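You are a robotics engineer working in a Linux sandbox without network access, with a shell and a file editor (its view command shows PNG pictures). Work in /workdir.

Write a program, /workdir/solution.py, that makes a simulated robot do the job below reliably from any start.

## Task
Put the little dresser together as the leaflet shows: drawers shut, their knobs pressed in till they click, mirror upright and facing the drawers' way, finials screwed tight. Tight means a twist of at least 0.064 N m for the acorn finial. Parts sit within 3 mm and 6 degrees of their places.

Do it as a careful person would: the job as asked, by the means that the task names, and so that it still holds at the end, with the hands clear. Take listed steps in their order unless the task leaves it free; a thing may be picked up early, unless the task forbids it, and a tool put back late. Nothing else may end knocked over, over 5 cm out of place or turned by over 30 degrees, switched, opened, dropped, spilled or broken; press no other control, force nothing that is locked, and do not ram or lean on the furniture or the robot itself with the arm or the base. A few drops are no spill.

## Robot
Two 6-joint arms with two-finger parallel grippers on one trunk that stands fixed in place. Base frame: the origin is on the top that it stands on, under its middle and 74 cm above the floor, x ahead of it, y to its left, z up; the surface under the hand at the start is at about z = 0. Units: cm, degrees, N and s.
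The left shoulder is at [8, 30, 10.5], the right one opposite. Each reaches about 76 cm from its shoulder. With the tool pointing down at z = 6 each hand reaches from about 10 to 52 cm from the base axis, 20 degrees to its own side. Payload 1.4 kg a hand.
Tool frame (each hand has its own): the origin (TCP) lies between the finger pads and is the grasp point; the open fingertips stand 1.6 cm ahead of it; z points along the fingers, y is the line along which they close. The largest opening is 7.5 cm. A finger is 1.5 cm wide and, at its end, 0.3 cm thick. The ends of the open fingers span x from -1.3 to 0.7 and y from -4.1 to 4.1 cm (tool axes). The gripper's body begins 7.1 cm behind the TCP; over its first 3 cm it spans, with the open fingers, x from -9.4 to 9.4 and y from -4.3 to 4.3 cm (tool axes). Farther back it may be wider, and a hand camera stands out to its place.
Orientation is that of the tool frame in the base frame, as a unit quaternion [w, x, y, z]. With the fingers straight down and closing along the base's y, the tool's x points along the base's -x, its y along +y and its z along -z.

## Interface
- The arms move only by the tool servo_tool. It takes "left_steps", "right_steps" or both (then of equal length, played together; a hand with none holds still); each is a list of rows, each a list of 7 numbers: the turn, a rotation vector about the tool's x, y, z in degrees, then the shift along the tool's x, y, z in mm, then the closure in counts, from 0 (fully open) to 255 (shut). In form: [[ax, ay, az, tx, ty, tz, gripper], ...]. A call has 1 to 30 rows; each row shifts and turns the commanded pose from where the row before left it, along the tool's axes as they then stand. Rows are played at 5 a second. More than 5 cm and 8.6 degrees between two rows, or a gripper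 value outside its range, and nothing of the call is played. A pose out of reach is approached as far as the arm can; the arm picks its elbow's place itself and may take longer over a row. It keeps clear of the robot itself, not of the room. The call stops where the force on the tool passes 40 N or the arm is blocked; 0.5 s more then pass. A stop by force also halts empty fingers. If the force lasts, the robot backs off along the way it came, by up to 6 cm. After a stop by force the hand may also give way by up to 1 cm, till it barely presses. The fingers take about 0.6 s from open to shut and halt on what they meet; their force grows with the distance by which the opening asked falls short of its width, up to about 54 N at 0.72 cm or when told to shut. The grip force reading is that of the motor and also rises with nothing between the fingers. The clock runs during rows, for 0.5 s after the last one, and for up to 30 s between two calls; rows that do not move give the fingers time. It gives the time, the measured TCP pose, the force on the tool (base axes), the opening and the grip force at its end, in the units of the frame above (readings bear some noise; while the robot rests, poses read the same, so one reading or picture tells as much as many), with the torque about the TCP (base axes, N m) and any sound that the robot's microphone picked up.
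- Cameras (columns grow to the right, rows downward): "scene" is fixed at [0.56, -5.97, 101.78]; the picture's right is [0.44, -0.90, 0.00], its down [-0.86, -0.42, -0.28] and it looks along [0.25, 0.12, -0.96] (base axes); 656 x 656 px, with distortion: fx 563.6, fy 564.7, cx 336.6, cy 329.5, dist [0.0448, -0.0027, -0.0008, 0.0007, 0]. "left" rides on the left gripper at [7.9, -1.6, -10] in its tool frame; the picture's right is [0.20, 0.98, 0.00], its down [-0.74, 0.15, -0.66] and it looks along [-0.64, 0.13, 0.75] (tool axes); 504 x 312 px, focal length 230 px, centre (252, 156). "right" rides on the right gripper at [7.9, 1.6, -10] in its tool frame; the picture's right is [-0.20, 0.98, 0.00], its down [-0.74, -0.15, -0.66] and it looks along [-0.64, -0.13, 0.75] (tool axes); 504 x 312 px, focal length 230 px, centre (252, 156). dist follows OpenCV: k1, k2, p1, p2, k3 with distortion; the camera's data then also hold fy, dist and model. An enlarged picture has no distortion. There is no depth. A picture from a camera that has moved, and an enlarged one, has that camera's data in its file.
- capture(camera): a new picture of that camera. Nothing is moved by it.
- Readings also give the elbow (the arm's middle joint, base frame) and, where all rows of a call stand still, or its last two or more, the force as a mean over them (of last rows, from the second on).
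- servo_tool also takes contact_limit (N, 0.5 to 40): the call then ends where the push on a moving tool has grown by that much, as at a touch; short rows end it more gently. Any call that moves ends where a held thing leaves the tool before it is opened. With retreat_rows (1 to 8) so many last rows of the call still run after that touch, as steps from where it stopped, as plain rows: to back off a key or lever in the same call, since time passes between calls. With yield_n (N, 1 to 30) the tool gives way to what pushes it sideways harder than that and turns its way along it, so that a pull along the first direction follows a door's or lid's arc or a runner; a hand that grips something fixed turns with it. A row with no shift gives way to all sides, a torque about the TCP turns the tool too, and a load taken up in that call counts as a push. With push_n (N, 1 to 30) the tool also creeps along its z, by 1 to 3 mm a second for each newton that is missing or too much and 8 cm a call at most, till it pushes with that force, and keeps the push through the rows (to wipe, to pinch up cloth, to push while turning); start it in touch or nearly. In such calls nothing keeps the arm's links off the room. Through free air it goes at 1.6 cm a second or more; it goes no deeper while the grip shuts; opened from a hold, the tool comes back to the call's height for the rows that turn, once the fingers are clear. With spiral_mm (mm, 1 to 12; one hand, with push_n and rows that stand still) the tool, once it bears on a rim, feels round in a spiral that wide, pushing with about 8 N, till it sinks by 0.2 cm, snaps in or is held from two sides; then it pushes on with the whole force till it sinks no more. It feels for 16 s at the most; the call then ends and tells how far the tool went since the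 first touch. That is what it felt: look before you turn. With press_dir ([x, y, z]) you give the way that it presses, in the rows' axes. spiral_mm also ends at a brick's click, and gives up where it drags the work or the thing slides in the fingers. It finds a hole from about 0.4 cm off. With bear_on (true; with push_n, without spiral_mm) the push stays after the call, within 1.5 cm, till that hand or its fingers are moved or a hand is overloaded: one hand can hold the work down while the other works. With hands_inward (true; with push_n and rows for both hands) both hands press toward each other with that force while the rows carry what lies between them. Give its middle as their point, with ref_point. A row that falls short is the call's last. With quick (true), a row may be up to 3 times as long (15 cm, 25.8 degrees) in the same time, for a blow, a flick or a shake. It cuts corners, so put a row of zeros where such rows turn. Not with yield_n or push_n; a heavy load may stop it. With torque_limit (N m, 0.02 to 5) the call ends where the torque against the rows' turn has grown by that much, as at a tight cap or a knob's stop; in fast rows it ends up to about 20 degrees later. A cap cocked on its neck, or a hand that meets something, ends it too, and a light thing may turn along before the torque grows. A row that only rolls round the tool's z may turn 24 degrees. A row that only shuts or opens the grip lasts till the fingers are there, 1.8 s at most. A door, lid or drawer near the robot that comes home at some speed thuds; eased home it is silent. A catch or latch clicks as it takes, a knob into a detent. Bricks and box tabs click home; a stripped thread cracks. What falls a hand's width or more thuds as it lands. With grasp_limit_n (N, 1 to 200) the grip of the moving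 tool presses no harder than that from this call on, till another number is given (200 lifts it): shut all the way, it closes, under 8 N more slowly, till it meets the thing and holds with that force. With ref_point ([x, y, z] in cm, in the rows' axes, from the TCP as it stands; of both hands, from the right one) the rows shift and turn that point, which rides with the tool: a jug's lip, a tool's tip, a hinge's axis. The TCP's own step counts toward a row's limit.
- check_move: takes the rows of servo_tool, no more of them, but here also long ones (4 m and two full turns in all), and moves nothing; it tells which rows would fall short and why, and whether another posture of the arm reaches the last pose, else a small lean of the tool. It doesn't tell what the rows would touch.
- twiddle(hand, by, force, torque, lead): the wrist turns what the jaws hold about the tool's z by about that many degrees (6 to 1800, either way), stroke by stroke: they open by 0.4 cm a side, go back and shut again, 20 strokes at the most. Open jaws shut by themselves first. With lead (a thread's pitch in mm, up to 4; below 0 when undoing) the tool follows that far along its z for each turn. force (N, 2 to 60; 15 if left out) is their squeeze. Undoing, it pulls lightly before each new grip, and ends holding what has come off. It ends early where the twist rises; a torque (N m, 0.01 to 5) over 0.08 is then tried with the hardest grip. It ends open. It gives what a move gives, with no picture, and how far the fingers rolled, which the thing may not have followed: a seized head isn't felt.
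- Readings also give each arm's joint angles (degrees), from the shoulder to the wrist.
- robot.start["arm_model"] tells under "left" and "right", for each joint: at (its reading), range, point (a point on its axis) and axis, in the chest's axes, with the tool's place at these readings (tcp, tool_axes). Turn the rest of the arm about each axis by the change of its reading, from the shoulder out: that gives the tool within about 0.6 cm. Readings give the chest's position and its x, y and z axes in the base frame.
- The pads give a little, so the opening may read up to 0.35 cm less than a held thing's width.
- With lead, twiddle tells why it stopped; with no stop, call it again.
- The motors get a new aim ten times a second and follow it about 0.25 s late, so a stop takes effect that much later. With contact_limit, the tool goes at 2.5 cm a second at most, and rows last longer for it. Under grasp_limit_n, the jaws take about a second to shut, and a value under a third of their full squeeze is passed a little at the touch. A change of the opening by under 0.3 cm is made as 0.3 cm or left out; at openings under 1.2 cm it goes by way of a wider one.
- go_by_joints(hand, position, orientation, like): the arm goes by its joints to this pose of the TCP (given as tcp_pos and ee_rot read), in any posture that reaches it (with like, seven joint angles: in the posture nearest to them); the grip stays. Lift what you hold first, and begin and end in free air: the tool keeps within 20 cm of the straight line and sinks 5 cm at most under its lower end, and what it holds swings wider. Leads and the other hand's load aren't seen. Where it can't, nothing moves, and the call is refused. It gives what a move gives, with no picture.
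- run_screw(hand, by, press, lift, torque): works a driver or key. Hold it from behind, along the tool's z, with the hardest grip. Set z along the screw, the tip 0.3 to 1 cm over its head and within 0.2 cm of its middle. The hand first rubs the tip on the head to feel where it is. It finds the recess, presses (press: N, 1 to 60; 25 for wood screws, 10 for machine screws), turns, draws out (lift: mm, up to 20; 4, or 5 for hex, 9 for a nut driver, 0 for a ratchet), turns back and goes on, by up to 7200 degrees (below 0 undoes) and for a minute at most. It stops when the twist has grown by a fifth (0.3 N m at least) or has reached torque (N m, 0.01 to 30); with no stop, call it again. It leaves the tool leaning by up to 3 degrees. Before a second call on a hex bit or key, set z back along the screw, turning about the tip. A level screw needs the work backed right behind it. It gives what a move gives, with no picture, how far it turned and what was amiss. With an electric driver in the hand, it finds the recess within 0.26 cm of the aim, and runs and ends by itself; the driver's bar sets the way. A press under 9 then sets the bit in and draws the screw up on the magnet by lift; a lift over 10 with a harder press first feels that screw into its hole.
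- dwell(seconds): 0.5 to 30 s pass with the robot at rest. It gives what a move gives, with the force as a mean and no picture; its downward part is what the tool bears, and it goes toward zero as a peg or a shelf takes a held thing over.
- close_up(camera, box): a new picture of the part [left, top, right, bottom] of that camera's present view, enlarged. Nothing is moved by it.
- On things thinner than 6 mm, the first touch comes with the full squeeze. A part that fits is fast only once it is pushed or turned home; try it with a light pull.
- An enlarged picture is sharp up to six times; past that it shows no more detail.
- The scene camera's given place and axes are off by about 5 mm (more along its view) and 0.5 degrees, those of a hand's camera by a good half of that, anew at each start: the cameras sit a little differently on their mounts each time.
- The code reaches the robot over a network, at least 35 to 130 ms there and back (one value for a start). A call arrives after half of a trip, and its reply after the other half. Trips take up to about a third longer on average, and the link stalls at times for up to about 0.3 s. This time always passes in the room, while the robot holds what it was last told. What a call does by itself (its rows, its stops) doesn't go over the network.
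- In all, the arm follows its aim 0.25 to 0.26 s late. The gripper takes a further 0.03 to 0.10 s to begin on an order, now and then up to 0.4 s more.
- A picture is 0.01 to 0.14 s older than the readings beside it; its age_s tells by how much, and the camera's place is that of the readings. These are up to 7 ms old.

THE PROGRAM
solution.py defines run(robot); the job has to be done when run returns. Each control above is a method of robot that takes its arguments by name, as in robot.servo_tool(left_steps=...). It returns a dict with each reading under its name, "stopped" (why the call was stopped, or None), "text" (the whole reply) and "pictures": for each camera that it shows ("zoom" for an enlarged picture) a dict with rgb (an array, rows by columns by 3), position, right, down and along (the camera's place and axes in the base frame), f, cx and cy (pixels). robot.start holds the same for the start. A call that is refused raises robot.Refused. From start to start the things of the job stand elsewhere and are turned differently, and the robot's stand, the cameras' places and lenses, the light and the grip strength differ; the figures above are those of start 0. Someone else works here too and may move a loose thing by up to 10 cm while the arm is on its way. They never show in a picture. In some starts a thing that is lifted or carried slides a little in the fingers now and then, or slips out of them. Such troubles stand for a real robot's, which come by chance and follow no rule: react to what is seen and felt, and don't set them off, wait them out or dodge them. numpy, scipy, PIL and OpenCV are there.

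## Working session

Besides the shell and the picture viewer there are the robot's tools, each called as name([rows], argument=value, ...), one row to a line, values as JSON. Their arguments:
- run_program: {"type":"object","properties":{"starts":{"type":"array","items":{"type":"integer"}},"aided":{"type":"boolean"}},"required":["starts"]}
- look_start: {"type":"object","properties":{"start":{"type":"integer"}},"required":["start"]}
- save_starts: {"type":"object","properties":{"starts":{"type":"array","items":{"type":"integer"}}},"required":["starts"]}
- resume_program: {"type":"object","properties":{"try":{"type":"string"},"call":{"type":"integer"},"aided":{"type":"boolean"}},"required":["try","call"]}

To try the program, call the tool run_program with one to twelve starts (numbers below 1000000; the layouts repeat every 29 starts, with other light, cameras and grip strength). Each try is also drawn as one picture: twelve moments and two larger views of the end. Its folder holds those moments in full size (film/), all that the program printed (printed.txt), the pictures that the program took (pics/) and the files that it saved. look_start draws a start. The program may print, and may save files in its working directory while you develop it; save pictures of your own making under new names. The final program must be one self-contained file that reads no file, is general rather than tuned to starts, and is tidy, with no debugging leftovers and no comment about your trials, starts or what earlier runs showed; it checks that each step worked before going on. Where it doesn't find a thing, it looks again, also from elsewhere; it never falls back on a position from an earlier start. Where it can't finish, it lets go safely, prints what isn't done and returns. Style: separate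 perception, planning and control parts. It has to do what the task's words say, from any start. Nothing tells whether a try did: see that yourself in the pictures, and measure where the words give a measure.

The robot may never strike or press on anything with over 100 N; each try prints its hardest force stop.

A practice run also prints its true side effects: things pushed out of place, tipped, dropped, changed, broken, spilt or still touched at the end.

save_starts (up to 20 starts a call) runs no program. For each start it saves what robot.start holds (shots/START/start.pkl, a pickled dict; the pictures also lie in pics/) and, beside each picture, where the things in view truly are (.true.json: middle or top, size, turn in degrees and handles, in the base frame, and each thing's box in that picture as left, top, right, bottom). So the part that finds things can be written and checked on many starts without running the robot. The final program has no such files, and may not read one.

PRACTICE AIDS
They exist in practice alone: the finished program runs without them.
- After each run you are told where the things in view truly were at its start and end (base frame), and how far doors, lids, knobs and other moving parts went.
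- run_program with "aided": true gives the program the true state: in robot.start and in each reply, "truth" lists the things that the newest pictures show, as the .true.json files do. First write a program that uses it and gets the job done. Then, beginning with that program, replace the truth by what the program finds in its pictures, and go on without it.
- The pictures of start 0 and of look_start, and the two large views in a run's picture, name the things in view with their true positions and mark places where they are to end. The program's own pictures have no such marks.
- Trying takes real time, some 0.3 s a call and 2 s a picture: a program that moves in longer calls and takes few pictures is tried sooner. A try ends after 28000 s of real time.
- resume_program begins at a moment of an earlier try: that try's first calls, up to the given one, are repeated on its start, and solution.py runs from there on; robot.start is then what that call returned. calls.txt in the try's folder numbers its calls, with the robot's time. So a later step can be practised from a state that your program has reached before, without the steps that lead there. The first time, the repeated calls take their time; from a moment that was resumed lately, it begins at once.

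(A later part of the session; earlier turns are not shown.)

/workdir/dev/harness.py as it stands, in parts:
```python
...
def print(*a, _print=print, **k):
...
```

```bash
cd /workdir; cat src/60_job.py
```

```text
# ======================================================================================================
# The job
# ======================================================================================================

TIGHT = 0.1  # N m: the twist to be felt on a finial, with a margin over the 0.064 asked for
SETBACKS = (Trouble, ArithmeticError, LookupError, TypeError, ValueError, StopIteration)


class Job(Worker):
    """The leaflet's steps. After trouble each is begun again, and goes on from what has been reached."""

    def __init__(self, robot):
        super().__init__(robot)
        self.shutting = {}

    def survey(self):
        bench = self.bench
        if not bench.board.known:
            views = bench.find_board()
            if bench.find(bench.chest, views, bench.board.middle, 14):
                for finial in bench.finials:
                    bench.find(finial, views, apply(bench.board.pose, (25, -5, 0)), 24)
        if not bench.chest.known:
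            self.search(bench.chest)
        for finial in sorted(bench.finials, key=lambda part: not part.known):
            with contextlib.suppress(Trouble):
                self.locate(finial)

    def set_chest(self):
        """Slides the chest to where both arms can work on it, with its front toward the robot."""
        chest = self.bench.chest
        if not chest.known:
            self.search(chest)
        for _ in range(6):
            route = self.planner.chest_route()
            self.clear(self.planner.work_zones(route))
            if not route:
                return
            choice = self.planner.drag(route)
            if choice is None:
                raise Trouble('the chest cannot be reached')
            hand = choice.hand
            self.take(chest, choice, 45)
            self.make_way(hand, [frame @ choice.grip.tool for frame in choice.end[::4]])
            hand.glide(*[frame @ inverse(chest.local) for frame in choice.end], pace=0.5, free=False)
            self.let_go(hand)
            if not self.look([hand], [chest], doubt=2, least=0.48):
                self.locate(chest)

    def clear(self, zones):
        """Moves the parts that lie about out of some zones, where a hand can get at them."""
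        for part in self.bench.loose()[1:]:
            if part.parent is None and box_gaps(moved_beads(part.pose[None], part.kind.beads), zones)[0] < 0.3:
                self.locate(part)
                choice = self.planner.station(part, zones=zones)
                if choice:
                    self.move(part, choice)

    def drawer_seat(self, index):
        return Seat(self.bench.drawers[index], self.bench.chest, shift((5.3, -5.3)[index], -5.635, 4.02), EY, (0, 9.63, 0), 9.63,
                    0.8, ((0.06, 0.4, 0.08), (0.5, 0.3, 0.6)), (1.5, 0, 0), (0, 0, 0.1))

    def put_drawer(self, index):
        seat, hand = self.drawer_seat(index), self.link.left
        if seat.part.parent is seat.base:
            return self.shut_again(seat)
        self.fetch(seat, [hand], seat.depth + 1.8, 3.0)
        grip = inverse(seat.part.local)
        lifting = [shift(z=rise) @ turn_about((0, -0.25, 2.1), EX, lean) @ grip for rise, lean in ((1.5, 5), (3.0, 15), (4.2, 25))]
        shutting = self.shutting[seat.part] = shift(0, -1.25, 1.0) @ turn(EX, 25) @ pose(axes=grip[:3, :3]) @ pose(-FINGERTIP)
        ahead = [seat.pose(3.0) @ tool for tool in [grip] + lifting] + [seat.pose() @ shutting]
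        self.hold_chest(hand.other, seat, self.swept(hand, ahead, 3.0), 14)
        self.enter(hand, seat, 1.5)
        for short in (6.0, 3.0):
            hand.glide(seat.tool(short), pace=0.15, free=False)
            if seat.short() > short + 0.5:
                hand.press(seat.tool(short), 1.5 * seat.way_in, seat.entry, 0.3, 14)
                hand.relax()
        self.check(seat)
        if seat.short() > 5:
            raise Trouble('the drawer jams')
        seat.local = shift(z=-0.15) @ seat.local
        self.leave(hand, seat, [seat.part.pose @ tool for tool in lifting])
        self.check(seat, first=True)
        return self.shut_drawer(hand, seat, shutting)

    def hold_chest(self, *arguments, **wishes):
        if not self.brace(*arguments, **wishes):
            raise Trouble('there is no room to hold the chest down')

    def shut_drawer(self, hand, seat, shutting):
        """Pushes a drawer in with the shut fingers, which have a given pose in its frame."""
        before = seat.pose(seat.short() + 0.9) @ shutting
        hand.glide(shift(z=max(hand.pose[2, 3] - before[2, 3], 2.2)) @ before)
        hand.set_gap(0, 15)
        hand.glide(before)
        hand.glide(seat.pose() @ shutting, pace=0.12, free=False)
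        for force in (3, 7, 12):
            hand.press(seat.pose() @ shutting, force * seat.way_in, apply(seat.pose() @ shutting, FINGERTIP))
            seat.part.place(seat.pose(np.clip((seat.pose() @ shutting - hand.pose)[:3, 3] @ seat.way_in, 0, 3)))
            hand.relax()
            self.check(seat, first=True)
            if seat.short() < 0.15:
                break
        hand.glide(seat.pose(1.5) @ shutting, shift(z=2.5) @ seat.pose(1.5) @ shutting)
        self.unbrace(hand.other)
        if seat.short() > 0.25:
            raise Trouble('the drawer would not shut')

    def shut_again(self, seat):
        """Looks at a drawer in the chest, and shuts it, beside its knob, if it stands open."""
        hand, seat.local = self.link.left, shift(z=-0.15) @ seat.local
        self.rest(hand.other)
        self.watch(hand, apply(seat.part.pose, list(itertools.product((-5, 5), (-3, 0), (-2, 2)))), toward=seat.way_in - EZ)
        if not any(self.look([hand], [seat.part, seat.base], doubt=doubt) for doubt in (1, 4)):
            raise Trouble('the drawer is not where it was')
        if seat.short() > 0.2:
            shutting = shift(x=-2.8) @ self.shutting[seat.part]
            self.travel(hand, hand.reach(shift(z=4) @ seat.pose(seat.short() + 0.9) @ shutting))
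            self.hold_chest(hand.other, seat, self.swept(hand, [seat.pose() @ shutting], 3.0), 14)
            self.shut_drawer(hand, seat, shutting)

    def check_drawers(self):
        for index in (0, 1):
            self.shut_again(self.drawer_seat(index))

    def knob_seat(self, index):
        return Seat(self.bench.knobs[index], self.bench.drawers[index], shift(0, -0.99, 0.1) @ turn(EX, -90), EZ, (0, 0, 0.88), 0.88,
                    0.3, ((0.02, 0.02, 0.2), (1.0, 1.0, 0)))

    def put_knob(self, index):
        seat = self.knob_seat(index)
        if seat.part.parent is seat.base:
            return
        hand = self.fetch(seat, [self.link.left], seat.depth + 1.6, 0, liking=lambda tool: 2 * tool[:3, 2] @ seat.way_in, force=54)
        self.hold_chest(hand.other, seat, self.swept(hand, [seat.tool(0)], 3.5), 22)
        self.link.sounds.clear()
        self.enter(hand, seat, 2.0)
        self.click_in(hand, seat)
        self.leave(hand, seat)
        self.check(seat)
        self.unbrace(hand.other)

    def click_in(self, hand, seat):
        """Presses a knob harder and harder till it is heard. The other hand bears down and pushes back."""
        other = hand.other
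        for force in (5, 8, 11, 14, 17, 20, 24):
            if self.link.heard('snap', 'click'):
                break
            holding = -max(22, 10 + force) * EZ - 0.7 * max(force - 7, 0) * seat.way_in
            try:
                self.link.play({hand: hand.pressing(seat.tool(0), force * seat.way_in, seat.entry, 0.05, 10),
                                other: other.pressing(other.bracing, holding, apply(other.bracing, FINGERTIP))})
            except Blocked:
                break
            self.check(seat)
        self.link.play({hand: hand.easing(), other: other.easing()})
        if not self.link.heard('snap', 'click'):
            raise Trouble('the knob did not click')

    def rail_seat(self):
        return Seat(self.bench.rail, self.bench.chest, shift(0, 2.07, 6.6), -EZ, (0, 0, 0), 0.8, 0.4,
                    ((0.05, 0.05, 0.1), (3.0, 0.5, 0.4)), (11, 3.2, 0), (0.35, 0.3, 0), (6.0, 0.4, 0))

    def post_seat(self, index):
        return Seat(self.bench.posts[index], self.bench.chest, flat((-8.8, 8.8)[index], 2.07, 6.64, 180 * index), -EZ, (0, 0, 0), 1.95, 0.5,
                    ((0.03, 0.03, 0.15), (1.0, 1.0, 1.5)), (7, 7, 0), (0.35, 0.35, 0), (0.6, 0.6, 0))

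    def put_tenon(self, seat):
        """Sets the rail or a post into the chest's top, while the other hand holds the chest down and watches."""
        if seat.part.parent is seat.base:
            return
        hand = self.fetch(seat, self.link.hands, seat.depth + 2.0, 0, force=54)
        ahead = self.swept(hand, [seat.tool(seat.depth + 0.6, 1, 1), seat.tool(0)], hand.gap + 1.5)
        across = seat.entry - hand.camera.pose[:3, 3]
        braced = self.brace(hand.other, seat, ahead, 16, blind=5.0, across=across)
        if not braced:
            self.watch_entry(hand, seat, across=across)
        self.hook_in(hand, seat, 5.0 if braced else 2.2, (5, 10, 15, 20, 27))
        self.leave(hand, seat)
        self.check(seat)
        self.unbrace(hand.other)

    def mirror_seat(self):
        return Seat(self.bench.mirror, self.bench.chest, shift(0, 2.11, 10.84), -EZ, (0, -0.04, 7.52), 2.73, 0.6,
                    ((0.1, 0.08, 0.05), (9.0, 0.3, 0.4)), (0, 2.5, 0), (0.1, 0, 0), (7.9, 0, 0))

    def put_mirror(self):
        seat, axes = self.mirror_seat(), self.bench.chest.pose[:3, :3]
        if seat.part.parent is seat.base:
            return
        hover = seat.depth + 0.8
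        hand = self.fetch(seat, self.link.hands, hover, 0, force=45, aside=shift(y=-3.0))
        self.watch_entry(hand, seat, across=axes[:, 0], toward=axes[:, 1])
        self.check(seat, first=True)
        self.pass_between(hand, seat, hover)
        self.hook_in(hand, seat, 1.5)
        self.line_up(hand, seat, 1.7)
        hand.glide(seat.tool(0), pace=0.08, free=False)
        if not self.push_home(hand, seat, (1.5, 3, 6)):
            raise Trouble('the mirror would not go into its cradles')
        self.leave(hand, seat)
        seat.part.pivot = pose(MIRROR_PINS)
        self.check(seat, first=True)

    def pass_between(self, hand, seat, hover):
        """Brings the mirror in between the cradles from the front."""
        for _ in range(5):
            for _ in range(2):
                hand.settle(seat.pose(hover) @ shift(y=-1.7) @ inverse(seat.part.local), tries=3)
                self.check(seat)
            hand.glide(seat.tool(hover), pace=0.12, free=False)
            self.check(seat)
            if norm(seat.aside()) < 0.5 and seat.part.angle_to(seat.pose()) < 3:
                return
        raise Trouble('the mirror would not pass between the posts')

    def finial_seat(self, index):
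        """The seat on a post for the finial that is on it, or else for one that is held or lies nearest."""
        post = self.bench.posts[index]
        finial = min((part for part in self.bench.finials if part.parent is not self.bench.posts[1 - index]),
                     key=lambda part: (part.parent is None, not part.known, norm(part.middle - post.middle)))
        return Seat(finial, post, shift(z=14.45), -EZ, (0, 0, 0), 1.05, 0.22, ((0.03, 0.03, 0.2), (1.5, 1.5, 0)))

    def put_finial(self, index):
        seat = self.finial_seat(index)
        if seat.part.parent is not seat.base:
            hand = self.fetch(seat, self.link.hands, seat.depth + 1.8, 0.6, force=20)
            self.watch_entry(hand, seat, across=seat.entry - hand.camera.pose[:3, 3])
            self.enter(hand, seat, 1.5)
            hand.press(seat.tool(seat.short() - 0.2), 4 * seat.way_in, seat.entry, 0.1, 10)
            self.leave(hand, seat)
        self.screw_down(self.link.hands[index], seat)

    def screw_down(self, hand, seat):
        """Turns a finial down its stud. Once it is tight, the fingers slip on it at a twist that their squeeze sets."""
        bench, finial, gap = self.bench, seat.part, 3.6
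        swing = self.planner.swing(hand, finial, gap)
        if len(swing) < 8:
            raise Trouble('there is no room to turn the finial')
        tools = pose(apply(finial.pose, finial.kind.head)) @ np.array(swing)
        self.make_way(hand, tools[::3])
        self.open_up(hand, gap)
        self.travel(hand, hand.reach(shift(z=3.0) @ tools[0] @ shift(z=-1.0)))
        self.hold_chest(hand.other, seat, self.swept(hand, tools[::3], gap), 16, blind=0.0)
        heights, idle, tight, squeeze = [], [], 0, 18
        for _ in range(1100 // len(swing)):
            if not any(self.look([hand], [finial], seat.landmarks(2.0), wide, doubt, [bench.chest, bench.mirror] + bench.posts)
                       for wide, doubt in ((not heights, 0.6), (True, 2.0))):
                raise Trouble('the finial is not on its stud')
            heights.append(seat.short())
            running = len(idle) < 3 or 0.14 < heights[-1] < heights[-4] - 0.03
            torque = self.stroke(hand, finial, swing, 8 if running else squeeze)
            if torque is not None and running:
                idle.append(torque)
            elif torque is not None:
                tight = tight + 1 if torque - np.median(idle[-6:]) > TIGHT else 0
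                squeeze = min(squeeze + (heights[-1] < 0.2), 40)
            if tight == 2:
                break
        hand.glide(shift(z=3.0) @ hand.pose @ shift(z=-1.0), pace=0.4)
        self.unbrace(hand.other)
        if tight < 2 or heights[-1] > 0.25:
            raise Trouble('the finial would not screw down')

    def mirror_lean(self):
        return np.degrees(difference(self.bench.chest.pose, self.bench.mirror.pose)[3])

    def set_upright(self):
        """Stands the hung mirror upright, and looks from the side whether it stays so."""
        seat, lean = self.mirror_seat(), 9.0
        mirror, ahead = seat.part, seat.base.pose[:3, 1]
        choice = self.planner.choose(mirror, [seat.pose()], self.link.hands)
        if choice is None:
            raise Trouble('the mirror cannot be reached')
        hand = choice.hand
        for count in range(7):
            self.watch(hand.other, mirror.surroundings(0), across=ahead,
                       spheres=self.swept(hand, [shift(z=rise) @ seat.pose() @ choice.grip.tool for rise in (0, 4)], 4.6))
            for _ in range(2):
                self.check(seat, first=True, hands=[hand.other], least=0.42)
            if abs(self.mirror_lean()) < 2.2 + 0.4 * count:
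                return
            lean = float(np.clip(lean - 0.7 * self.mirror_lean() * (count > 0), 0, 15))
            choice.start = mirror.pose
            self.take(mirror, choice, 20)
            self.rehang(hand, seat, lean)
            self.link.call('dwell', seconds=12)
        raise Trouble('the mirror will not stay upright')

    def rehang(self, hand, seat, lean):
        """Sets the mirror's pins down against the rear cheeks of the cradles, which keep it from rolling backward."""
        aim = seat.pose() @ shift(y=0.55) @ turn_about(MIRROR_PINS, EX, lean) @ inverse(seat.part.local)
        try:
            hand.relax()
            hand.glide(shift(z=0.3) @ hand.pose, shift(z=0.3) @ aim, pace=0.08, free=False)
            hand.glide(shift(z=-0.15) @ aim, pace=0.05, free=False)
        finally:
            hand.load = None
            seat.part.ride(seat.base, seat.pose(), seat.play, pose(MIRROR_PINS))
            hand.relax()
            for gap in (1.7, 2.3, 3.2, 4.2):
                hand.set_gap(gap)
        hand.glide(pose(self.planner.room(hand).retreat(hand.posture, 2.5)) @ hand.pose, pace=0.3)

    def clear_hands(self):
        for hand in self.link.hands:
            self.rest(hand)

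    def steps(self):
        def both(name, action):
            return [(f'{name} {index + 1}', functools.partial(action, index)) for index in (0, 1)]

        return [('survey', self.survey), ('chest', self.set_chest), *both('drawer', self.put_drawer), *both('knob', self.put_knob),
                ('rail', lambda: self.put_tenon(self.rail_seat())), *both('post', lambda index: self.put_tenon(self.post_seat(index))),
                ('mirror', self.put_mirror), *both('finial', self.put_finial), ('drawers shut', self.check_drawers),
                ('mirror upright', self.set_upright), ('hands clear', self.clear_hands)]

    def attempt(self, name, step):
        """Does a step. After trouble it sees how things stand, and tries again."""
        for count in range(5):
            try:
                if count:
                    self.recover(afresh=count > 1)
                    self.regain_chest()
                return step()
            except SETBACKS as trouble:
                print(f'{name}: {trouble}')
        raise Trouble(f'{name} failed')

    def regain_chest(self):
        """Sets the chest back if it has been moved, as long as it can be taken by its sockets."""
        bench = self.bench
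        if bench.board.known and not any(post.parent is bench.chest for post in bench.posts) and len(self.planner.chest_route()) > 6:
            if all(not hand.load or self.put_away(hand) for hand in self.link.hands):
                self.set_chest()

    def give_up(self):
        """Sets down what the hands hold, and takes them clear."""
        for action in (self.ease_off, *(functools.partial(self.unload, hand) for hand in self.link.hands), self.clear_hands):
            with contextlib.suppress(*SETBACKS):
                action()

    def unload(self, hand):
        if hand.load and not self.put_away(hand):
            part = hand.load
            spot = next(places[0] for places in itertools.islice(self.planner.places(part), 1, None) if places)
            level = apply(spot, part.shape.middle) - part.middle
            self.set_down(hand, shift(*level[:2], BOARD_TOP - part.corners[:, 2].min()) @ part.pose)


def run(robot):
    job = Job(robot)
    steps = job.steps()
    for index, (name, step) in enumerate(steps):
        try:
            job.attempt(name, step)
        except Trouble:
            job.give_up()
            print('Not done:', ', '.join(name for name, _ in steps[index:]))
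            return
    print('The dresser is assembled.')
```

View /workdir/dev/m.png

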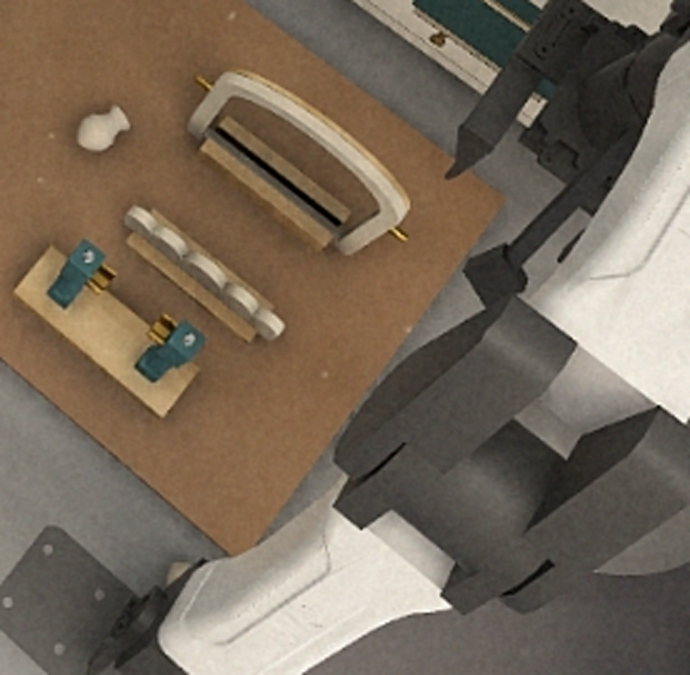

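```bash
cd /workdir; cat src/25_kit.py; cat dev/mk.sh; cat dev/y1.py
```

```text
class Kind:
    """One sort of part.

    Holds are (point, closing axis, width, cost) in its frame; a turned part can be spun about its z to suit them.
    Rough holds are good only for moving it. Attitudes are the poses in which it may lie, with its middle over the origin of a level top."""

    def __init__(self, name, shape, colour, holds=(), attitudes=(), turned=False, boxes=None, rough=(),
                 depths=(0.3, 0.7, 1.0, 1.25)):
        self.name, self.shape, self.colour, self.turned = name, shape, colour, turned
        self.boxes = shape.boxes if boxes is None else np.array(boxes, float)
        lattice = np.vstack([np.stack(np.meshgrid(*(np.linspace(a, b, int((b - a) / 1.5) + 2) for a, b in zip(*corners))),
                                      -1).reshape(-1, 3) for corners in self.boxes])
        if turned:
            lattice = shape.corners
        lattice = lattice[np.unique(np.round(lattice / 0.5), axis=0, return_index=True)[1]]
        self.beads = np.c_[lattice, np.zeros(len(lattice))]
        self.attitudes = [self._lying(attitude) for attitude in attitudes]
        self.head = np.array(holds[0][0], float) if turned else shape.middle
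        self.grips, self.rough_grips = ([Grip(np.array(point, float), sign * unit(axis), angle, depth, width, cost)
                                         for point, axis, width, cost in some for sign in (1, -1)[:2 - (turned and not axis[2])]
                                         for angle in range(0, 360, step) for depth in depths]
                                        for some, step in ((holds, 5), (rough, 10)))

    def headings(self, step):
        """Its attitudes, turned about the vertical in steps of some degrees."""
        return [turn(EZ, yaw) @ attitude for attitude in self.attitudes
                for yaw in ([0] if self.turned and abs(attitude[2, 2]) > 0.99 else range(0, 360, step))]

    def _lying(self, attitude):
        middle = apply(attitude, self.shape.middle)
        return shift(-middle[0], -middle[1], -apply(attitude, np.vstack([self.beads[:, :3], self.shape.corners]))[:, 2].min()) @ attitude


class Grip:
    """A pose of the tool in a part's frame. The hold's point lies between the pads, by depth ahead of the TCP."""

    def __init__(self, point, axis, angle, depth, width, cost):
        self.point, self.axis, self.width, self.cost = point, axis, width, cost + 0.5 * depth
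        ahead = unit(axis * axis[2] - EZ + 1e-6 * EX * axis[2])
        self.tool = pose(point, np.c_[np.cross(axis, ahead), axis, ahead]) @ turn(EY, angle) @ shift(0.3 - 0.3 * depth, 0, -depth)


UPRIGHT = np.eye(4)
BOARD = Kind('board', board_shape(), CORK)
CHEST = Kind('chest', chest_shape(), TEAL, [((x, 2.07, 8.35), axis, 2.96, 0) for x in (-8.8, 8.8) for axis in (EX, EY)],
             [UPRIGHT], boxes=[*chest_shape().boxes, ((-10.5, -5.0, 0), (10.5, 5.0, 1.22))])
DRAWER = Kind('drawer', drawer_shape(), FELT, [((0, -0.25, 0.7), EY, 1.5, 0)], [turn(EX, -1.6)])
KNOB = Kind('knob', knob_shape(), BRASS, [((0, 0, -1.5), EY, 2.0, 0)], [turn(EX, 90)], turned=True, depths=(1.42,))
RAIL = Kind('rail', rail_shape(), CREAM, [((0, 0, 2.6), EY, 0.8, 0)], [UPRIGHT, turn(EX, 90)])
POST = Kind('post', post_shape(), TEAL, [((0, 0, 11.6), EY, 1.58, 0), ((0, 0, 13.6), EY, 1.58, 0.1), ((0, 0, 13.7), EX, 1.58, 0.3)],
            [turn(EX, 90), turn(EX, -90), turn(EY, -90)])
MIRROR = Kind('mirror', mirror_shape(), CREAM, [((x, 0, 13.6 - 0.05 * x * x), EY, 1.18, 0.15 * abs(x)) for x in (0, -1.5, 1.5, -2.5, 2.5, -3.5, 3.5)],
              [turn(EX, 90), turn(EX, -90)], boxes=mirror_boxes())
FINIAL = Kind('finial', finial_shape(), CREAM, [((0, 0, 2.0), EY, 2.4, 0)], [turn(EX, 90), turn(EX, 122), UPRIGHT], turned=True,
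              rough=[((0, 0, 2.0), (0, 0.84, 0.54), 2.55, 1.0), ((0, 0, 1.7), EZ, 3.4, 1.5)])

BOARD_TOP, CHEST_TOP, MIRROR_PINS = 0.6, 7.4, (0, -0.04, 7.78)

# How the kit is laid out in the holders of its board, with the play that each holder leaves (cm, degrees).
KIT = [(DRAWER, shift(-20.5, y, 2.82) @ turn(EX, -1.6) @ shift(y=-4.3), (0.3, 0.3, 0.02), (0.2, 0.1, 1.5)) for y in (-7.1, 6.4)]
KIT += [(KNOB, shift(-31.5, y, 2.39) @ turn(EX, -90), (0.1, 0.02, 0.2), (1.0, 3.0, 0)) for y in (1.0, -7.0)]
KIT += [(RAIL, shift(23.5, -2.5, BOARD_TOP), (0.2, 0.08, 0.02), (3.0, 0.1, 0.7))]
KIT += [(POST, flat(x, -9.5, BOARD_TOP, yaw), (0.1, 0.1, 0.03), (4.0, 4.0, 3.0)) for x, yaw in ((17.5, 0), (24.5, 180))]
KIT += [(MIRROR, shift(23.5, 5.5, BOARD_TOP), (0.2, 0.08, 0.02), (2.0, 0.1, 0.7))]


class Seat:
    """Where a part belongs on another one.

    It goes in along an axis, first touches at the point mouth (both in its own frame) and then has depth to go.
    Once in by catch, it has surely found the opening. In place, it has some play (cm, degrees) about that point.
    It is offered with a lean (a rotation vector in degrees) and shifted by an offset. Where the half sizes of its end
    are given as corner, the lean makes a corner lead, which is set inside the opening by that offset."""

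    def __init__(self, part, base, local, axis, mouth, depth, catch, play, lean=(0, 0, 0), offset=(0, 0, 0), corner=(0, 0, 0)):
        self.part, self.base, self.local, self.depth, self.catch, self.play = part, base, local, depth, catch, play
        self.axis, self.mouth, self.lean, self.offset, self.corner = (np.array(v, float) for v in (axis, mouth, lean, offset, corner))
        self.cornered = self.corner.any()

    @property
    def inward(self):
        """Signs that lead from the leading corner to the middle of the part's end."""
        return np.sign(np.cross(self.lean, self.axis)) if self.cornered else np.ones(3)

    @property
    def tip(self):
        return self.mouth - self.inward * self.corner

    def pose(self, short=0.0, offset=0.0, lean=0.0):
        """The part's pose when it still has so far to go, with shares of its offset and its lean."""
        leaning = self.lean * lean
        return (self.base.pose @ self.local @ pose(offset * self.inward * self.offset - short * self.axis)
                @ turn_about(self.tip, leaning, norm(leaning)))

    def tool(self, *stage):
        """The pose of the tool that holds the part at such a stage."""
        return self.pose(*stage) @ inverse(self.part.local)

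    @property
    def way_in(self):
        return self.pose()[:3, :3] @ self.axis

    @property
    def entry(self):
        return apply(self.pose(self.depth), self.mouth)

    def landmarks(self, room=0.0):
        """Points round the part's leading end, just before it enters."""
        corners = self.part.shape.corners
        leading = corners[np.abs((corners - self.mouth) @ self.axis) < 0.3]
        leading = np.array(list(itertools.product(*zip(leading.min(0) - room, leading.max(0) + room))))
        return apply(self.pose(self.depth + 0.5), leading)

    def short(self, point=None):
        """How far the part, or a point of it, still has to go."""
        point = self.mouth if point is None else point
        return float((apply(self.pose(), point) - apply(self.part.pose, point)) @ self.way_in)

    def aside(self):
        """How far the part's leading end lies beside its line, as a vector."""
        return apply(self.part.pose, self.mouth) - apply(self.pose(self.short()), self.mouth)
#!/bin/bash
# mk.sh "extras" starts...
x=$1; shift; a=(); b=(); i=0; for s in "$@"; do if ((i++%2)); then b+=($s); else a+=($s); fi; done
cd /workdir/dev; (python3 mock.py $x ${a[@]} > /tmp/a.txt 2>&1 & python3 mock.py $x ${b[@]} > /tmp/b.txt 2>&1; wait)
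cat /tmp/a.txt /tmp/b.txt | sed 's/\[[0-9]* [0-9]*s\] TIGHT [a-z]* \(0.[0-3]\|-0.[0-2]\) .*//' | tr -d '\n' | sed 's/wall [0-9]*/\n/g; s/  */ /g; s/\[ /[/g; s/ \]/]/g' | tr -d "'" | cut -c1-${W:-700}
_st=Planner.station
def st(self,part,ends=None,hands=(),liking=None,zones=()):
    r=_st(self,part,ends,hands,liking,zones)
    if r is None: log('NOSTATION',part.middle,part.pose[:3,2],[len(self.takings(h,part,part.kind.grips+part.kind.rough_grips)) for h in self.hands],[len(self.endings(h,part,part.kind.grips,ends)) for h in hands],show=True); raise SystemExit
    return r
Planner.station=st
```

```bash
cd /workdir; python3 - <<'E'
import json,glob
for s in range(20):
    T={}
    for f in glob.glob(f'shots/{s}/**/*.true.json',recursive=True):
        d=json.load(open(f))
        for t in (d if isinstance(d,list) else d.get('things',[])):
            T[t['name']]=t
    print(s,[(k[:14],t.get('centre') or t.get('middle'),t.get('tilt')) for k,t in T.items() if 'finial' in k])
E
cat dev/mock.py; cat src/50_control.py
```

```text
0 [('acorn finial', [29.7, -29.8, 1.8], 90)]
1 [('acorn finial', [24.4, -21.4, 1.8], 90)]
2 [('acorn finial', [30.5, -20.1, 1.8], 90)]
3 [('acorn finial', [20.6, -37.9, 1.2], 90)]
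4 [('acorn finial', [19.2, -34.2, 1.2], 90)]
5 [('acorn finial', [30.7, -37.2, 1.3], 97)]
6 [('acorn finial', [27.0, -32.9, 1.2], 90)]
7 [('acorn finial', [28.7, -33.7, 1.2], 90)]
8 [('acorn finial', [27.2, -30.8, 1.7], 58)]
9 [('acorn finial', [31.4, -8.1, 1.8], 90)]
10 [('acorn finial', [24.4, -39.0, 1.2], 90)]
11 [('acorn finial', [35.1, -37.5, 1.2], 90)]
12 [('acorn finial', [23.5, -24.2, 1.8], 90)]
13 [('acorn finial', [23.9, -32.9, 1.2], 90)]
14 [('acorn finial', [30.8, -7.2, 1.8], 90)]
15 [('acorn finial', [29.8, -33.1, 1.2], 90)]
16 [('acorn finial', [15.1, -27.5, 1.7], 58)]
17 [('acorn finial', [29.4, -13.1, 1.8], 90)]
18 [('acorn finial', [23.5, -32.5, 1.2], 90)]
19 [('acorn finial', [31.6, -15.5, 1.8], 90)]
from lib import *
# belief is truth: checks planning only
class Mock:
    class Refused(Exception): pass
    def __init__(s,st): s.start=pickle.load(open(f'/workdir/shots/{st}/start.pkl','rb')); s.t=0
    def go_by_joints(s,**k): return {}
    def servo_tool(s,**k):
        r={'stopped':None}; job=DEV['job']; n=0
        for h in job.link.hands:
            rows=k.get(h.side+'_steps')
            if rows:
                n=len(rows); assert n<=30
                for row in rows:
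                    assert norm(row[:3])<=8.6 and norm(row[3:6])<=50,row
                    s.cmd[h]=displaced(s.cmd[h],np.r_[np.array(row[3:6])/10,np.radians(row[:3])])
                q=h.kinematics.solve(s.cmd[h]); a=np.zeros(7); a[JOINTS]=q*h.kinematics.signs+SQUARE
                r[h.side+'_joint angles']=a; g=7.5*(1-rows[-1][6]/255)
                r[h.side+'_finger_gap']=max(g,s.width.get(h,0)-0.1)
                if g>s.width.get(h,0)+0.3 and h.gap<g-0.3: s.width[h]=0
        s.t+=n*0.2+0.6; r['t']=s.t; r.update(left_force=0,right_force=0,text=''); r['heard']='snap'; return r
Hand.bending=lambda self,*a: np.zeros(6)
Leads.lead=lambda self,w: 0*self.values[:,1]*w
Worker.look=lambda self,hands,subjects,*a,**k: DEV.__setitem__('pics',DEV['pics']+len(hands)) or True
_take=Worker.take
def take(self,part,choice,*a,**k):
    R=self.link.robot; sg=Hand.set_gap
    def set_gap(h,gap,force=None):
        if gap==0: R.width[h]=choice.grip.width
        sg(h,gap,force)
    Hand.set_gap=set_gap
    try: return _take(self,part,choice,*a,**k)
    finally: Hand.set_gap=sg
Worker.take=take
_follow=Hand.follow
def follow(self,way,pace=1.0,free=True):
    P=DEV['job'].planner; room=P.room(self); B=P.bench
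    room.obstacles=room.obstacles[:2]; g=room.clearance(paced(self.kinematics,np.vstack([self.posture,way]),1.0))
    if g.min()<0.4:
        import inspect; log('TIGHT',self.side,g.min().round(1),[f.function for f in inspect.stack()[1:9] if f.function not in ('_','<lambda>','glide','run','<module>')],show=True)
    return _follow(self,way,pace,free)
Hand.follow=follow
def survey(self):
    B=self.bench; T=things(DEV['st']); R=self.link.robot
    R.cmd={h:h.command.copy() for h in self.link.hands}; R.width={}
    B.board.lay(truepose([t for t in T if 'board' in t['name']][0])); B.chest.lay(truepose([t for t in T if 'chest' in t['name']][0]))
    for part,(_,home,cm,dg) in zip(B.kit,KIT): part.ride(B.board,B.board.pose@home,(cm,dg))
    for f,t in zip(B.finials,[t for t in T if 'finial' in t['name']]): f.lay(truepose(t)); f.lay(B.resting(f))
Job.survey=survey
Mock.dwell=lambda s,**k: {'left_moment':[0,0,0.3*(DEV.get('sq',0)>10)],'right_moment':[0,0,0.3*(DEV.get('sq',0)>10)]}
Bench.missing=lambda self,parts: []
def inspect(self,part):
    if not any(self.watch(h,part.surroundings(1.5),toward=-2*EZ,blind=9.0) for h in self.free_hands(part.middle)): log('NOVIEW',part.name,show=True)
    return True
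Worker.inspect=inspect
_stroke=Worker.stroke
def stroke(self,hand,finial,swing,sq):
    DEV['sq']=sq; R=self.link.robot; sg=Hand.set_gap
    if len(swing)<18 and finial.local[2,3]>14.9: log('SWING',len(swing),show=True)
    def set_gap(h,gap,force=None):
        if gap==0: R.width[h]=2.4
        sg(h,gap,force)
    Hand.set_gap=set_gap
    try: return _stroke(self,hand,finial,swing,sq)
    finally: Hand.set_gap=sg; finial.local[2,3]=14.45
Worker.stroke=stroke
_move=Worker.move
def move(self,part,choice):
    if choice: log('MOVE',part.name,choice.hand.side,apply(inverse(self.bench.board.pose),[part.middle,choice.end[:3,3]])[:,:2].round().tolist(),show=True)
    _move(self,part,choice)
Worker.move=move
_up=Job.set_upright
def up(self):
    m=self.bench.mirror; m.local=m.local@turn_about(MIRROR_PINS,EX,-9); _up(self)
Job.set_upright=up

if __name__=='__main__':
    DEV['verbose']='-v' in sys.argv
    for a in sys.argv[1:]:
        if a.endswith('.py'): exec(open(a).read())
    for st in [int(a) for a in sys.argv[1:] if a.isdigit()] or range(20):
        DEV.update(st=st,calls=0,pics=0,t=0,cpu=time.process_time()); print('S%d'%st,end=' '); run(Mock(st))


# ======================================================================================================
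# Control: moving soft arms exactly
# ======================================================================================================

STIFFNESS = np.radians([80.0, 80.0, 80.0, 10.0, 10.0, 10.0])


class Trouble(Exception):
    """A step did not work."""


class Blocked(Trouble):
    """The robot has cut a move short."""


class Guarded(Blocked):
    """The robot has cut a move short to keep clear of itself."""


class Offsets:
    """How far the true joint angles lie from their readings, in a state of posture, travel and push.

    A Gaussian process with shares for the joints' zeros, the arm's footing, bending, play and give under load."""

    ZEROS, BENDING, PLAY, GIVE = np.array([1.5, 1.5, 1.5, 1.5, 1.5, 2.0]), 0.33, 0.13, 0.07
    FOOTING = np.r_[0.65, 0.65, 0.5, np.radians([0.5, 0.5, 0.5])]

    def __init__(self, kinematics):
        self.kinematics, self.samples, self.rest = kinematics, [], np.zeros(6)

    def state(self, joints, travel, push):
        """Rows of joint values: the three given, then what each error of the footing amounts to."""
        lever = pose(self.kinematics.points[0] - self.kinematics.forward(joints)[:3, 3])
        footing = np.linalg.lstsq(self.kinematics.jacobian(joints), twist_matrix(lever) * self.FOOTING, rcond=1e-3)[0]
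        return np.vstack([joints, travel, push, footing.T])

    def _kernel(self, a, b):
        apart = a[:, None, :3] - b[None, :, :3]
        near = np.exp(-0.5 * np.sum((apart[:, :, 0] / (35, 30, 30, 35, 35, 70)) ** 2, 2))
        values = self.ZEROS ** 2 + self.BENDING ** 2 * near[..., None] + self.PLAY ** 2 * np.exp(-np.abs(apart[:, :, 1]) / 1.5)
        values += self.GIVE ** 2 * a[:, None, 2] * b[None, :, 2] * np.exp(-np.abs(apart[:, :, 2]) / 6)
        blocks = np.einsum('abi,ij->aibj', values, np.eye(6)) + np.einsum('aki,bkj->aibj', a[:, 3:], b[:, 3:])
        return blocks.reshape(6 * len(a), 6 * len(b))

    def predict(self, state):
        mean, prior = self.rest - self.GIVE * state[2], self._kernel(state[None], state[None])
        if not self.samples:
            return mean, prior
        cross = self._kernel(state[None], self.states)
        return mean + cross @ self.weights, prior - cross @ self.precision @ cross.T

    def at(self, tools):
        """The shares of the zeros and the footing, at true poses of the tool."""
        if not self.samples:
            return np.zeros(np.shape(tools)[:-2] + (6,))
        weights, solve = self.weights.reshape(-1, 6), self.kinematics.solve
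        error = self.FOOTING * np.einsum('bkj,bj->k', self.states[:, 3:], weights)
        undoing = turn_about(self.kinematics.points[0], error[3:], -np.degrees(norm(error[3:]))) @ pose(-error[:3])
        footing = np.nan_to_num(wrap(solve(tools) - solve(undoing @ tools)))
        return self.rest + self.ZEROS ** 2 * weights.sum(0) + np.clip(footing, -12, 12)

    def learn(self, state, before, after):
        """Keeps what a picture added, given the mean and covariance before and after it."""
        (mean, cov), (new_mean, new_cov) = before, after
        information = np.linalg.inv(new_cov) - np.linalg.inv(cov)
        pull = np.linalg.solve(new_cov, new_mean) - np.linalg.solve(cov, mean) + information @ (self.GIVE * state[2])
        fading = np.linalg.inv(np.eye(6) + information * 0.03 ** 2)
        information, pull = fading @ information, fading @ pull
        if self.samples and norm(self.samples[-1][0][:3] - state[:3]) < 0.3:
            _, earlier, earlier_pull = self.samples.pop()
            information, pull = information + earlier, pull + earlier_pull
        self.samples.append((state, information, pull))
        if len(self.samples) > 30:
            postures = np.array([sample[0][0] for sample in self.samples])
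            self.samples.pop(int(np.argmin([np.abs(postures[i + 1:] - postures[i]).max(1).min() for i in range(26)])))
        self.states, information = np.array([s[0] for s in self.samples]), block_diag(*[s[1] for s in self.samples])
        gain = np.linalg.inv(np.eye(len(information)) + information @ self._kernel(self.states, self.states))
        self.weights, self.precision = gain @ np.concatenate([s[2] for s in self.samples]), gain @ information
        self.rest = self.rest + new_mean - self.predict(state)[0]


class Leads:
    """How far a command has to run ahead of each joint: its sag, and its friction in the way that it moves."""

    def __init__(self):
        self.values = np.c_[np.zeros(6), (0.4, 0.75, 0.9, 1.0, 0.8, 0.85)]
        self.cov = np.tile(np.diag([0.5 ** 2, 0.2 ** 2]), (6, 1, 1))

    @property
    def friction(self):
        return self.values[:, 1]

    def lead(self, ways):
        return self.values[:, 0] + self.friction * ways

    def unsettle(self, degrees):
        self.cov[:, 0, 0] += degrees ** 2

    def learn(self, joint, way, lead):
        row = np.array([1.0, way])
        gain = self.cov[joint] @ row / (row @ self.cov[joint] @ row + 0.15 ** 2)
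        self.values[joint] += gain * np.clip(lead - row @ self.values[joint], -1.5, 1.5)
        self.cov[joint] -= np.outer(gain, row @ self.cov[joint]) - np.diag([0.05 ** 2, 0.02 ** 2])


class Link:
    """The robot's calls. Every reply brings both hands up to date."""

    def __init__(self, robot):
        self.robot, self.sounds = robot, []
        self.left, self.right = self.hands = [Hand(self, side, robot.start) for side in ('left', 'right')]

    def call(self, name, **arguments):
        try:
            reply = getattr(self.robot, name)(**arguments)
        except self.robot.Refused as refusal:
            raise Trouble(f'{name} was refused: {refusal}') from refusal
        for hand in self.hands:
            hand.read(reply)
        self.sounds += re.findall(r'\w+', str(reply.get('heard') or '').lower())
        return reply

    def heard(self, *words):
        return any(word in self.sounds for word in words)

    def picture(self, camera, box=None):
        if box is None:
            return self.call('capture', camera=camera)['pictures'][camera]
        return self.call('close_up', camera=camera, box=[float(side) for side in box])['pictures']['zoom']

    def play(self, commands, **options):
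        """Plays lists of commanded postures, one for each hand that moves."""
        aims = {hand: hand.aims(postures) for hand, postures in commands.items()}
        count = max(len(poses) for poses in aims.values())
        for start in range(0, count - 1, 30):
            chunks = {hand: (poses + poses[-1:] * count)[start:min(start + 31, count)] for hand, poses in aims.items()}
            reply = self.call('servo_tool', **{hand.side + '_steps': hand.rows(poses) for hand, poses in chunks.items()}, **options)
            short = re.search(r'row (\d+): ([^;]*); short by ([\d.]+) cm and ([\d.]+) deg', str(reply.get('text', '')))
            for hand, poses in chunks.items():
                hand.command = poses[-1]
                hand.locate()
                if reply.get('stopped'):
                    hand.aim_anew(hand.kinematics.forward(hand.joints))
                elif short and 'meet' in short[2]:
                    ends = poses[int(short[1]) - 1:int(short[1]) + 1]
                    missing = np.max(np.array(short.groups()[2:], float) / np.maximum(distance(*ends), 1e-3))
                    hand.aim_anew(blend(*ends, 1 - min(missing, 1)))
                elif short:
                    hand.aim_anew(hand.command if np.abs(hand.push).max() < 5 else hand.kinematics.forward(hand.joints))
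            if reply.get('stopped'):
                raise Blocked(f'a move was stopped: {reply["stopped"]}')
            if short and ('meet' in short[2] or float(short[3]) > 1):
                raise Guarded(f'a move was cut short: {short[2]}')


class Hand:
    """One arm. Postures and poses that it is given are true ones; it allows for its offsets, sag and friction."""

    def __init__(self, link, side, start):
        self.link, self.side = link, side
        self.kinematics = Kinematics(start['arm_model'][side], np.array(start['chest position']))
        self.offsets, self.leads, self.travel, self.closure = Offsets(self.kinematics), Leads(), np.zeros(6), 0
        self.joints = self.kinematics.from_readings(start[side + '_joint angles'])
        self.node, self.gap, self.load = Node(side + ' hand'), None, None
        self.command, self.bracing, self.bent = self.kinematics.forward(self.joints), None, np.zeros(6)
        self.read(start)
        self.camera = Node(side + ' camera', inverse(self.command) @ camera_pose(start['pictures'][side]), parent=self.node)
        self.camera.doubt(0.2, 0.3)
        self.body = Body(self.kinematics, self.camera.local[1, 3])

    @property
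    def other(self):
        return self.link.right if self is self.link.left else self.link.left

    @property
    def pose(self):
        return self.node.pose

    @property
    def posture(self):
        return self.joints + self.offset

    def read(self, reply):
        if self.side + '_joint angles' not in reply:
            return
        joints = self.kinematics.from_readings(reply[self.side + '_joint angles'])
        gap = float(reply[self.side + '_finger_gap'])
        if gap != self.gap:
            self.gap, self.node.shape = gap, finger_shape(gap)
        self.travel = self.travel + np.abs(joints - self.joints)
        self.joints = joints
        self.locate()

    @property
    def push(self):
        """By how much each joint's command leads beyond what friction explains."""
        lead = np.nan_to_num(self.kinematics.solve(self.command) - self.joints - self.leads.lead(0))
        return lead - np.clip(lead, -self.leads.friction, self.leads.friction)

    @property
    def state(self):
        return self.offsets.state(self.joints, self.travel, self.push)

    def locate(self):
        self.offset, self.offset_cov = self.offsets.predict(self.state)
        self.node.local = self.kinematics.forward(self.posture)
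        jacobian = self._tool_jacobian()
        self.node.cov = jacobian @ self.offset_cov @ jacobian.T

    def distrust(self):
        """Widens the doubt about its pose, until the next reading."""
        self.offset_cov, self.node.cov = 6 * self.offset_cov, 6 * self.node.cov

    def _tool_jacobian(self):
        axes = self.pose[:3, :3].T
        return block_diag(axes, axes) @ self.kinematics.jacobian(self.posture)

    def learn(self, cov):
        """Takes in the pose that a fit has given the hand's node."""
        back = np.linalg.inv(self._tool_jacobian())
        after = self.offset + back @ difference(self.kinematics.forward(self.posture), self.pose), back @ cov @ back.T
        self.offsets.learn(self.state, (self.offset, self.offset_cov), after)
        self.locate()

    def reach(self, tool):
        """The posture for a pose of the tool, or the nearest that the joints allow; likewise for a list of poses."""
        tools = np.reshape(tool, (-1, 4, 4))
        return self.kinematics.nearest(tools, self.offsets.at(tools)).reshape(np.shape(tool)[:-2] + (6,))

    def slack(self, tools):
        """Degrees left to the nearest joint limit at some poses of the tool."""
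        return self.kinematics.slack(self.kinematics.solve(tools) - self.offsets.at(tools))

    def spheres(self):
        """The arm with the gripper's body, and the fingers."""
        arm, gripper, fingers, _ = self.body.spheres(self.posture[None], self.gap)
        return np.vstack([arm[0], gripper[0]]), fingers[0]

    def as_read(self):
        """The arm with the gripper's body where the robot takes them to be, and where they are commanded."""
        postures = np.array([self.joints] + [self.kinematics.solve(self.command)] * bool(self.push.any()))
        return np.concatenate(self.body.spheres(postures, self.gap)[:2], 1).reshape(-1, 4)

    def bulk(self):
        """Spheres that fill all of it, with its load."""
        arm, fingers = self.spheres()
        load = moved_beads(self.load.pose[None], self.load.kind.beads)[0, ::3] if self.load else np.zeros((0, 4))
        return np.vstack([arm, fingers[::2], load])

    def aims(self, postures):
        """Commanded poses, from the present one through some postures, at most a row apart."""
        aims, limits = [self.command], self.kinematics.limits
        for goal in self.kinematics.forward(np.clip(np.atleast_2d(postures), limits[:, 0] + 0.3, limits[:, 1] - 0.3)):
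            cm, degrees = distance(aims[-1], goal)
            aims += [blend(aims[-1], goal, share) for share in np.linspace(0, 1, int(max(cm / 4.8, degrees / 8.4)) + 2)[1:]]
        return aims

    def rows(self, aims):
        steps = [difference(a, b) for a, b in zip(aims, aims[1:])]
        return [np.r_[np.degrees(step[3:]), 10 * step[:3]].tolist() + [self.closure] for step in steps]

    def aim_anew(self, command):
        """Gives the command as a whole pose, for the robot has changed it on the way."""
        self.command = command
        self.locate()
        self.leads.unsettle(1.0)
        orientation = np.roll(Rotation.from_matrix(command[:3, :3]).as_quat(), 1)
        with contextlib.suppress(Trouble):
            self.link.call('go_by_joints', hand=self.side, position=command[:3, 3].tolist(), orientation=orientation.tolist())

    def bending(self, force, point=None):
        """The lead of each joint that makes the tool press with a force (N, base axes) at a point."""
        arm = np.zeros(3) if point is None else point - self.pose[:3, 3]
        return np.degrees(self.kinematics.jacobian(self.posture).T @ np.r_[force, np.cross(arm, force)]) / 100 / STIFFNESS

    def commands(self, postures):
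        """Commands that make the joints pass through true postures, and the way that each joint moves."""
        shares = np.linspace(0, 1, len(postures))[:, None]
        moved = np.abs(np.diff(np.vstack([self.posture, postures]), axis=0)).sum(0)
        offsets = self.offsets.at(self.kinematics.forward(postures)) + self.offset - self.offsets.at(self.pose)
        final = self.offsets.predict(self.offsets.state(postures[-1] - offsets[-1], self.travel + moved, self.push))[0]
        aims = postures - offsets - shares * (final - offsets[-1])
        padded = np.vstack([self.joints, aims, aims[-1]])
        ways = np.clip((padded[2:] - padded[:-2]) / 0.02, -1, 1) * (moved > 0.1)
        ways[-1] = ways[max(len(ways) - 2, 0)]
        staying = np.clip(self.kinematics.solve(self.command), *(self.joints + self.leads.lead(way) for way in (-0.6, 0.6)))
        return np.where(moved > 0.1, aims + self.leads.lead(ways), staying), ways

    def follow(self, way, pace=1.0, free=True):
        """Goes along a list of postures. A move through free air also teaches the leads."""
        postures = paced(self.kinematics, np.vstack([self.posture, way]), pace)
        commands, ways = self.commands(postures)
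        start, wanted, self.bent = self.joints, postures[-1] - self.posture, np.zeros(6)
        self.link.play({self: np.vstack([commands, commands[-1]])})
        if free and np.abs(self.push).max() > 3.5:
            self.aim_anew(self.kinematics.forward(self.joints + self.leads.lead(0)))
            raise Blocked(f'something holds the {self.side} arm back')
        if free:
            self.leads.unsettle(min(0.4, 0.1 + 0.01 * norm(self.joints - start)))
            steady = np.all(ways[-4:] * ways[-1] > 0.5, 0) & (np.abs(wanted) > 0.1)
            for joint in np.flatnonzero(steady):
                self.leads.learn(joint, np.sign(ways[-1, joint]), commands[-1, joint] - self.joints[joint])

    def line(self, *tools):
        """Postures along straight lines through tool poses."""
        line = [self.pose]
        for tool in tools:
            cm, degrees = distance(line[-1], tool)
            line += [blend(line[-1], tool, share) for share in np.linspace(0, 1, int(max(cm, degrees / 4)) + 2)[1:]]
        way = self.reach(line[1:])
        if not np.isfinite(way).all() or distance(self.kinematics.forward(way[-1]), tools[-1])[0] > 1.5:
            raise Trouble('a pose is out of reach')
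        return way

    def glide(self, *tools, pace=0.25, free=True):
        self.follow(self.line(*tools), pace, free)

    def settle(self, tool, point=None, tolerance=0.08, tries=4):
        """Glides to a pose, and again while a point that rides with the tool (base frame, as it will lie) is off."""
        local = np.zeros(3) if point is None else apply(inverse(tool), point)
        for _ in range(tries):
            if norm(apply(self.pose, local) - apply(tool, local)) < tolerance and distance(self.pose, tool)[1] < 1.2:
                break
            self.glide(tool)

    def pressing(self, tool, force, point, sway=0.0, rows=8):
        """Commands that go to a pose while the push at a point grows to a force. Sway circles it sideways."""
        shares = np.linspace(0, 1, rows + 1)[1:]
        across = unit(np.cross(force, (0.8, 0.1, 0.6)))
        angles, radii = np.arange(rows) * np.radians(55), sway * np.minimum(np.minimum(3 * shares, 6 * (1 - shares)), 1)
        circle = radii[:, None] * (np.outer(np.cos(angles), across) + np.outer(np.sin(angles), np.cross(unit(force), across)))
        tools = [pose(aside) @ blend(self.pose, tool, min(2 * share, 1)) for aside, share in zip(circle, shares)]
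        before, self.bent = self.bent, self.bending(force, point)
        return self.commands(self.reach(tools))[0] + before + np.outer(shares, self.bent - before)

    def press(self, *arguments, **options):
        commands = self.pressing(*arguments, **options)
        self.link.play({self: np.vstack([commands, commands[-1]])})

    def easing(self):
        """Commands that take the push off every joint."""
        now, slack, self.bent = self.kinematics.solve(self.command), self.joints + self.leads.lead(0), np.zeros(6)
        return np.linspace(now, slack, int(np.abs(slack - now).max() / 2.5) + 3)[1:]

    def relax(self):
        self.link.play({self: self.easing()})

    def set_gap(self, gap, force=None):
        """Opens or shuts the fingers, pressing no harder than force."""
        self.closure = int(np.clip(round((1 - (gap + 0.04) / OPEN) * 255), 0, 255)) if gap > 0 else 255
        options = {} if force is None else {'grasp_limit_n': force}
        self.link.play({self: [self.kinematics.solve(self.command)] * 2}, **options)
```

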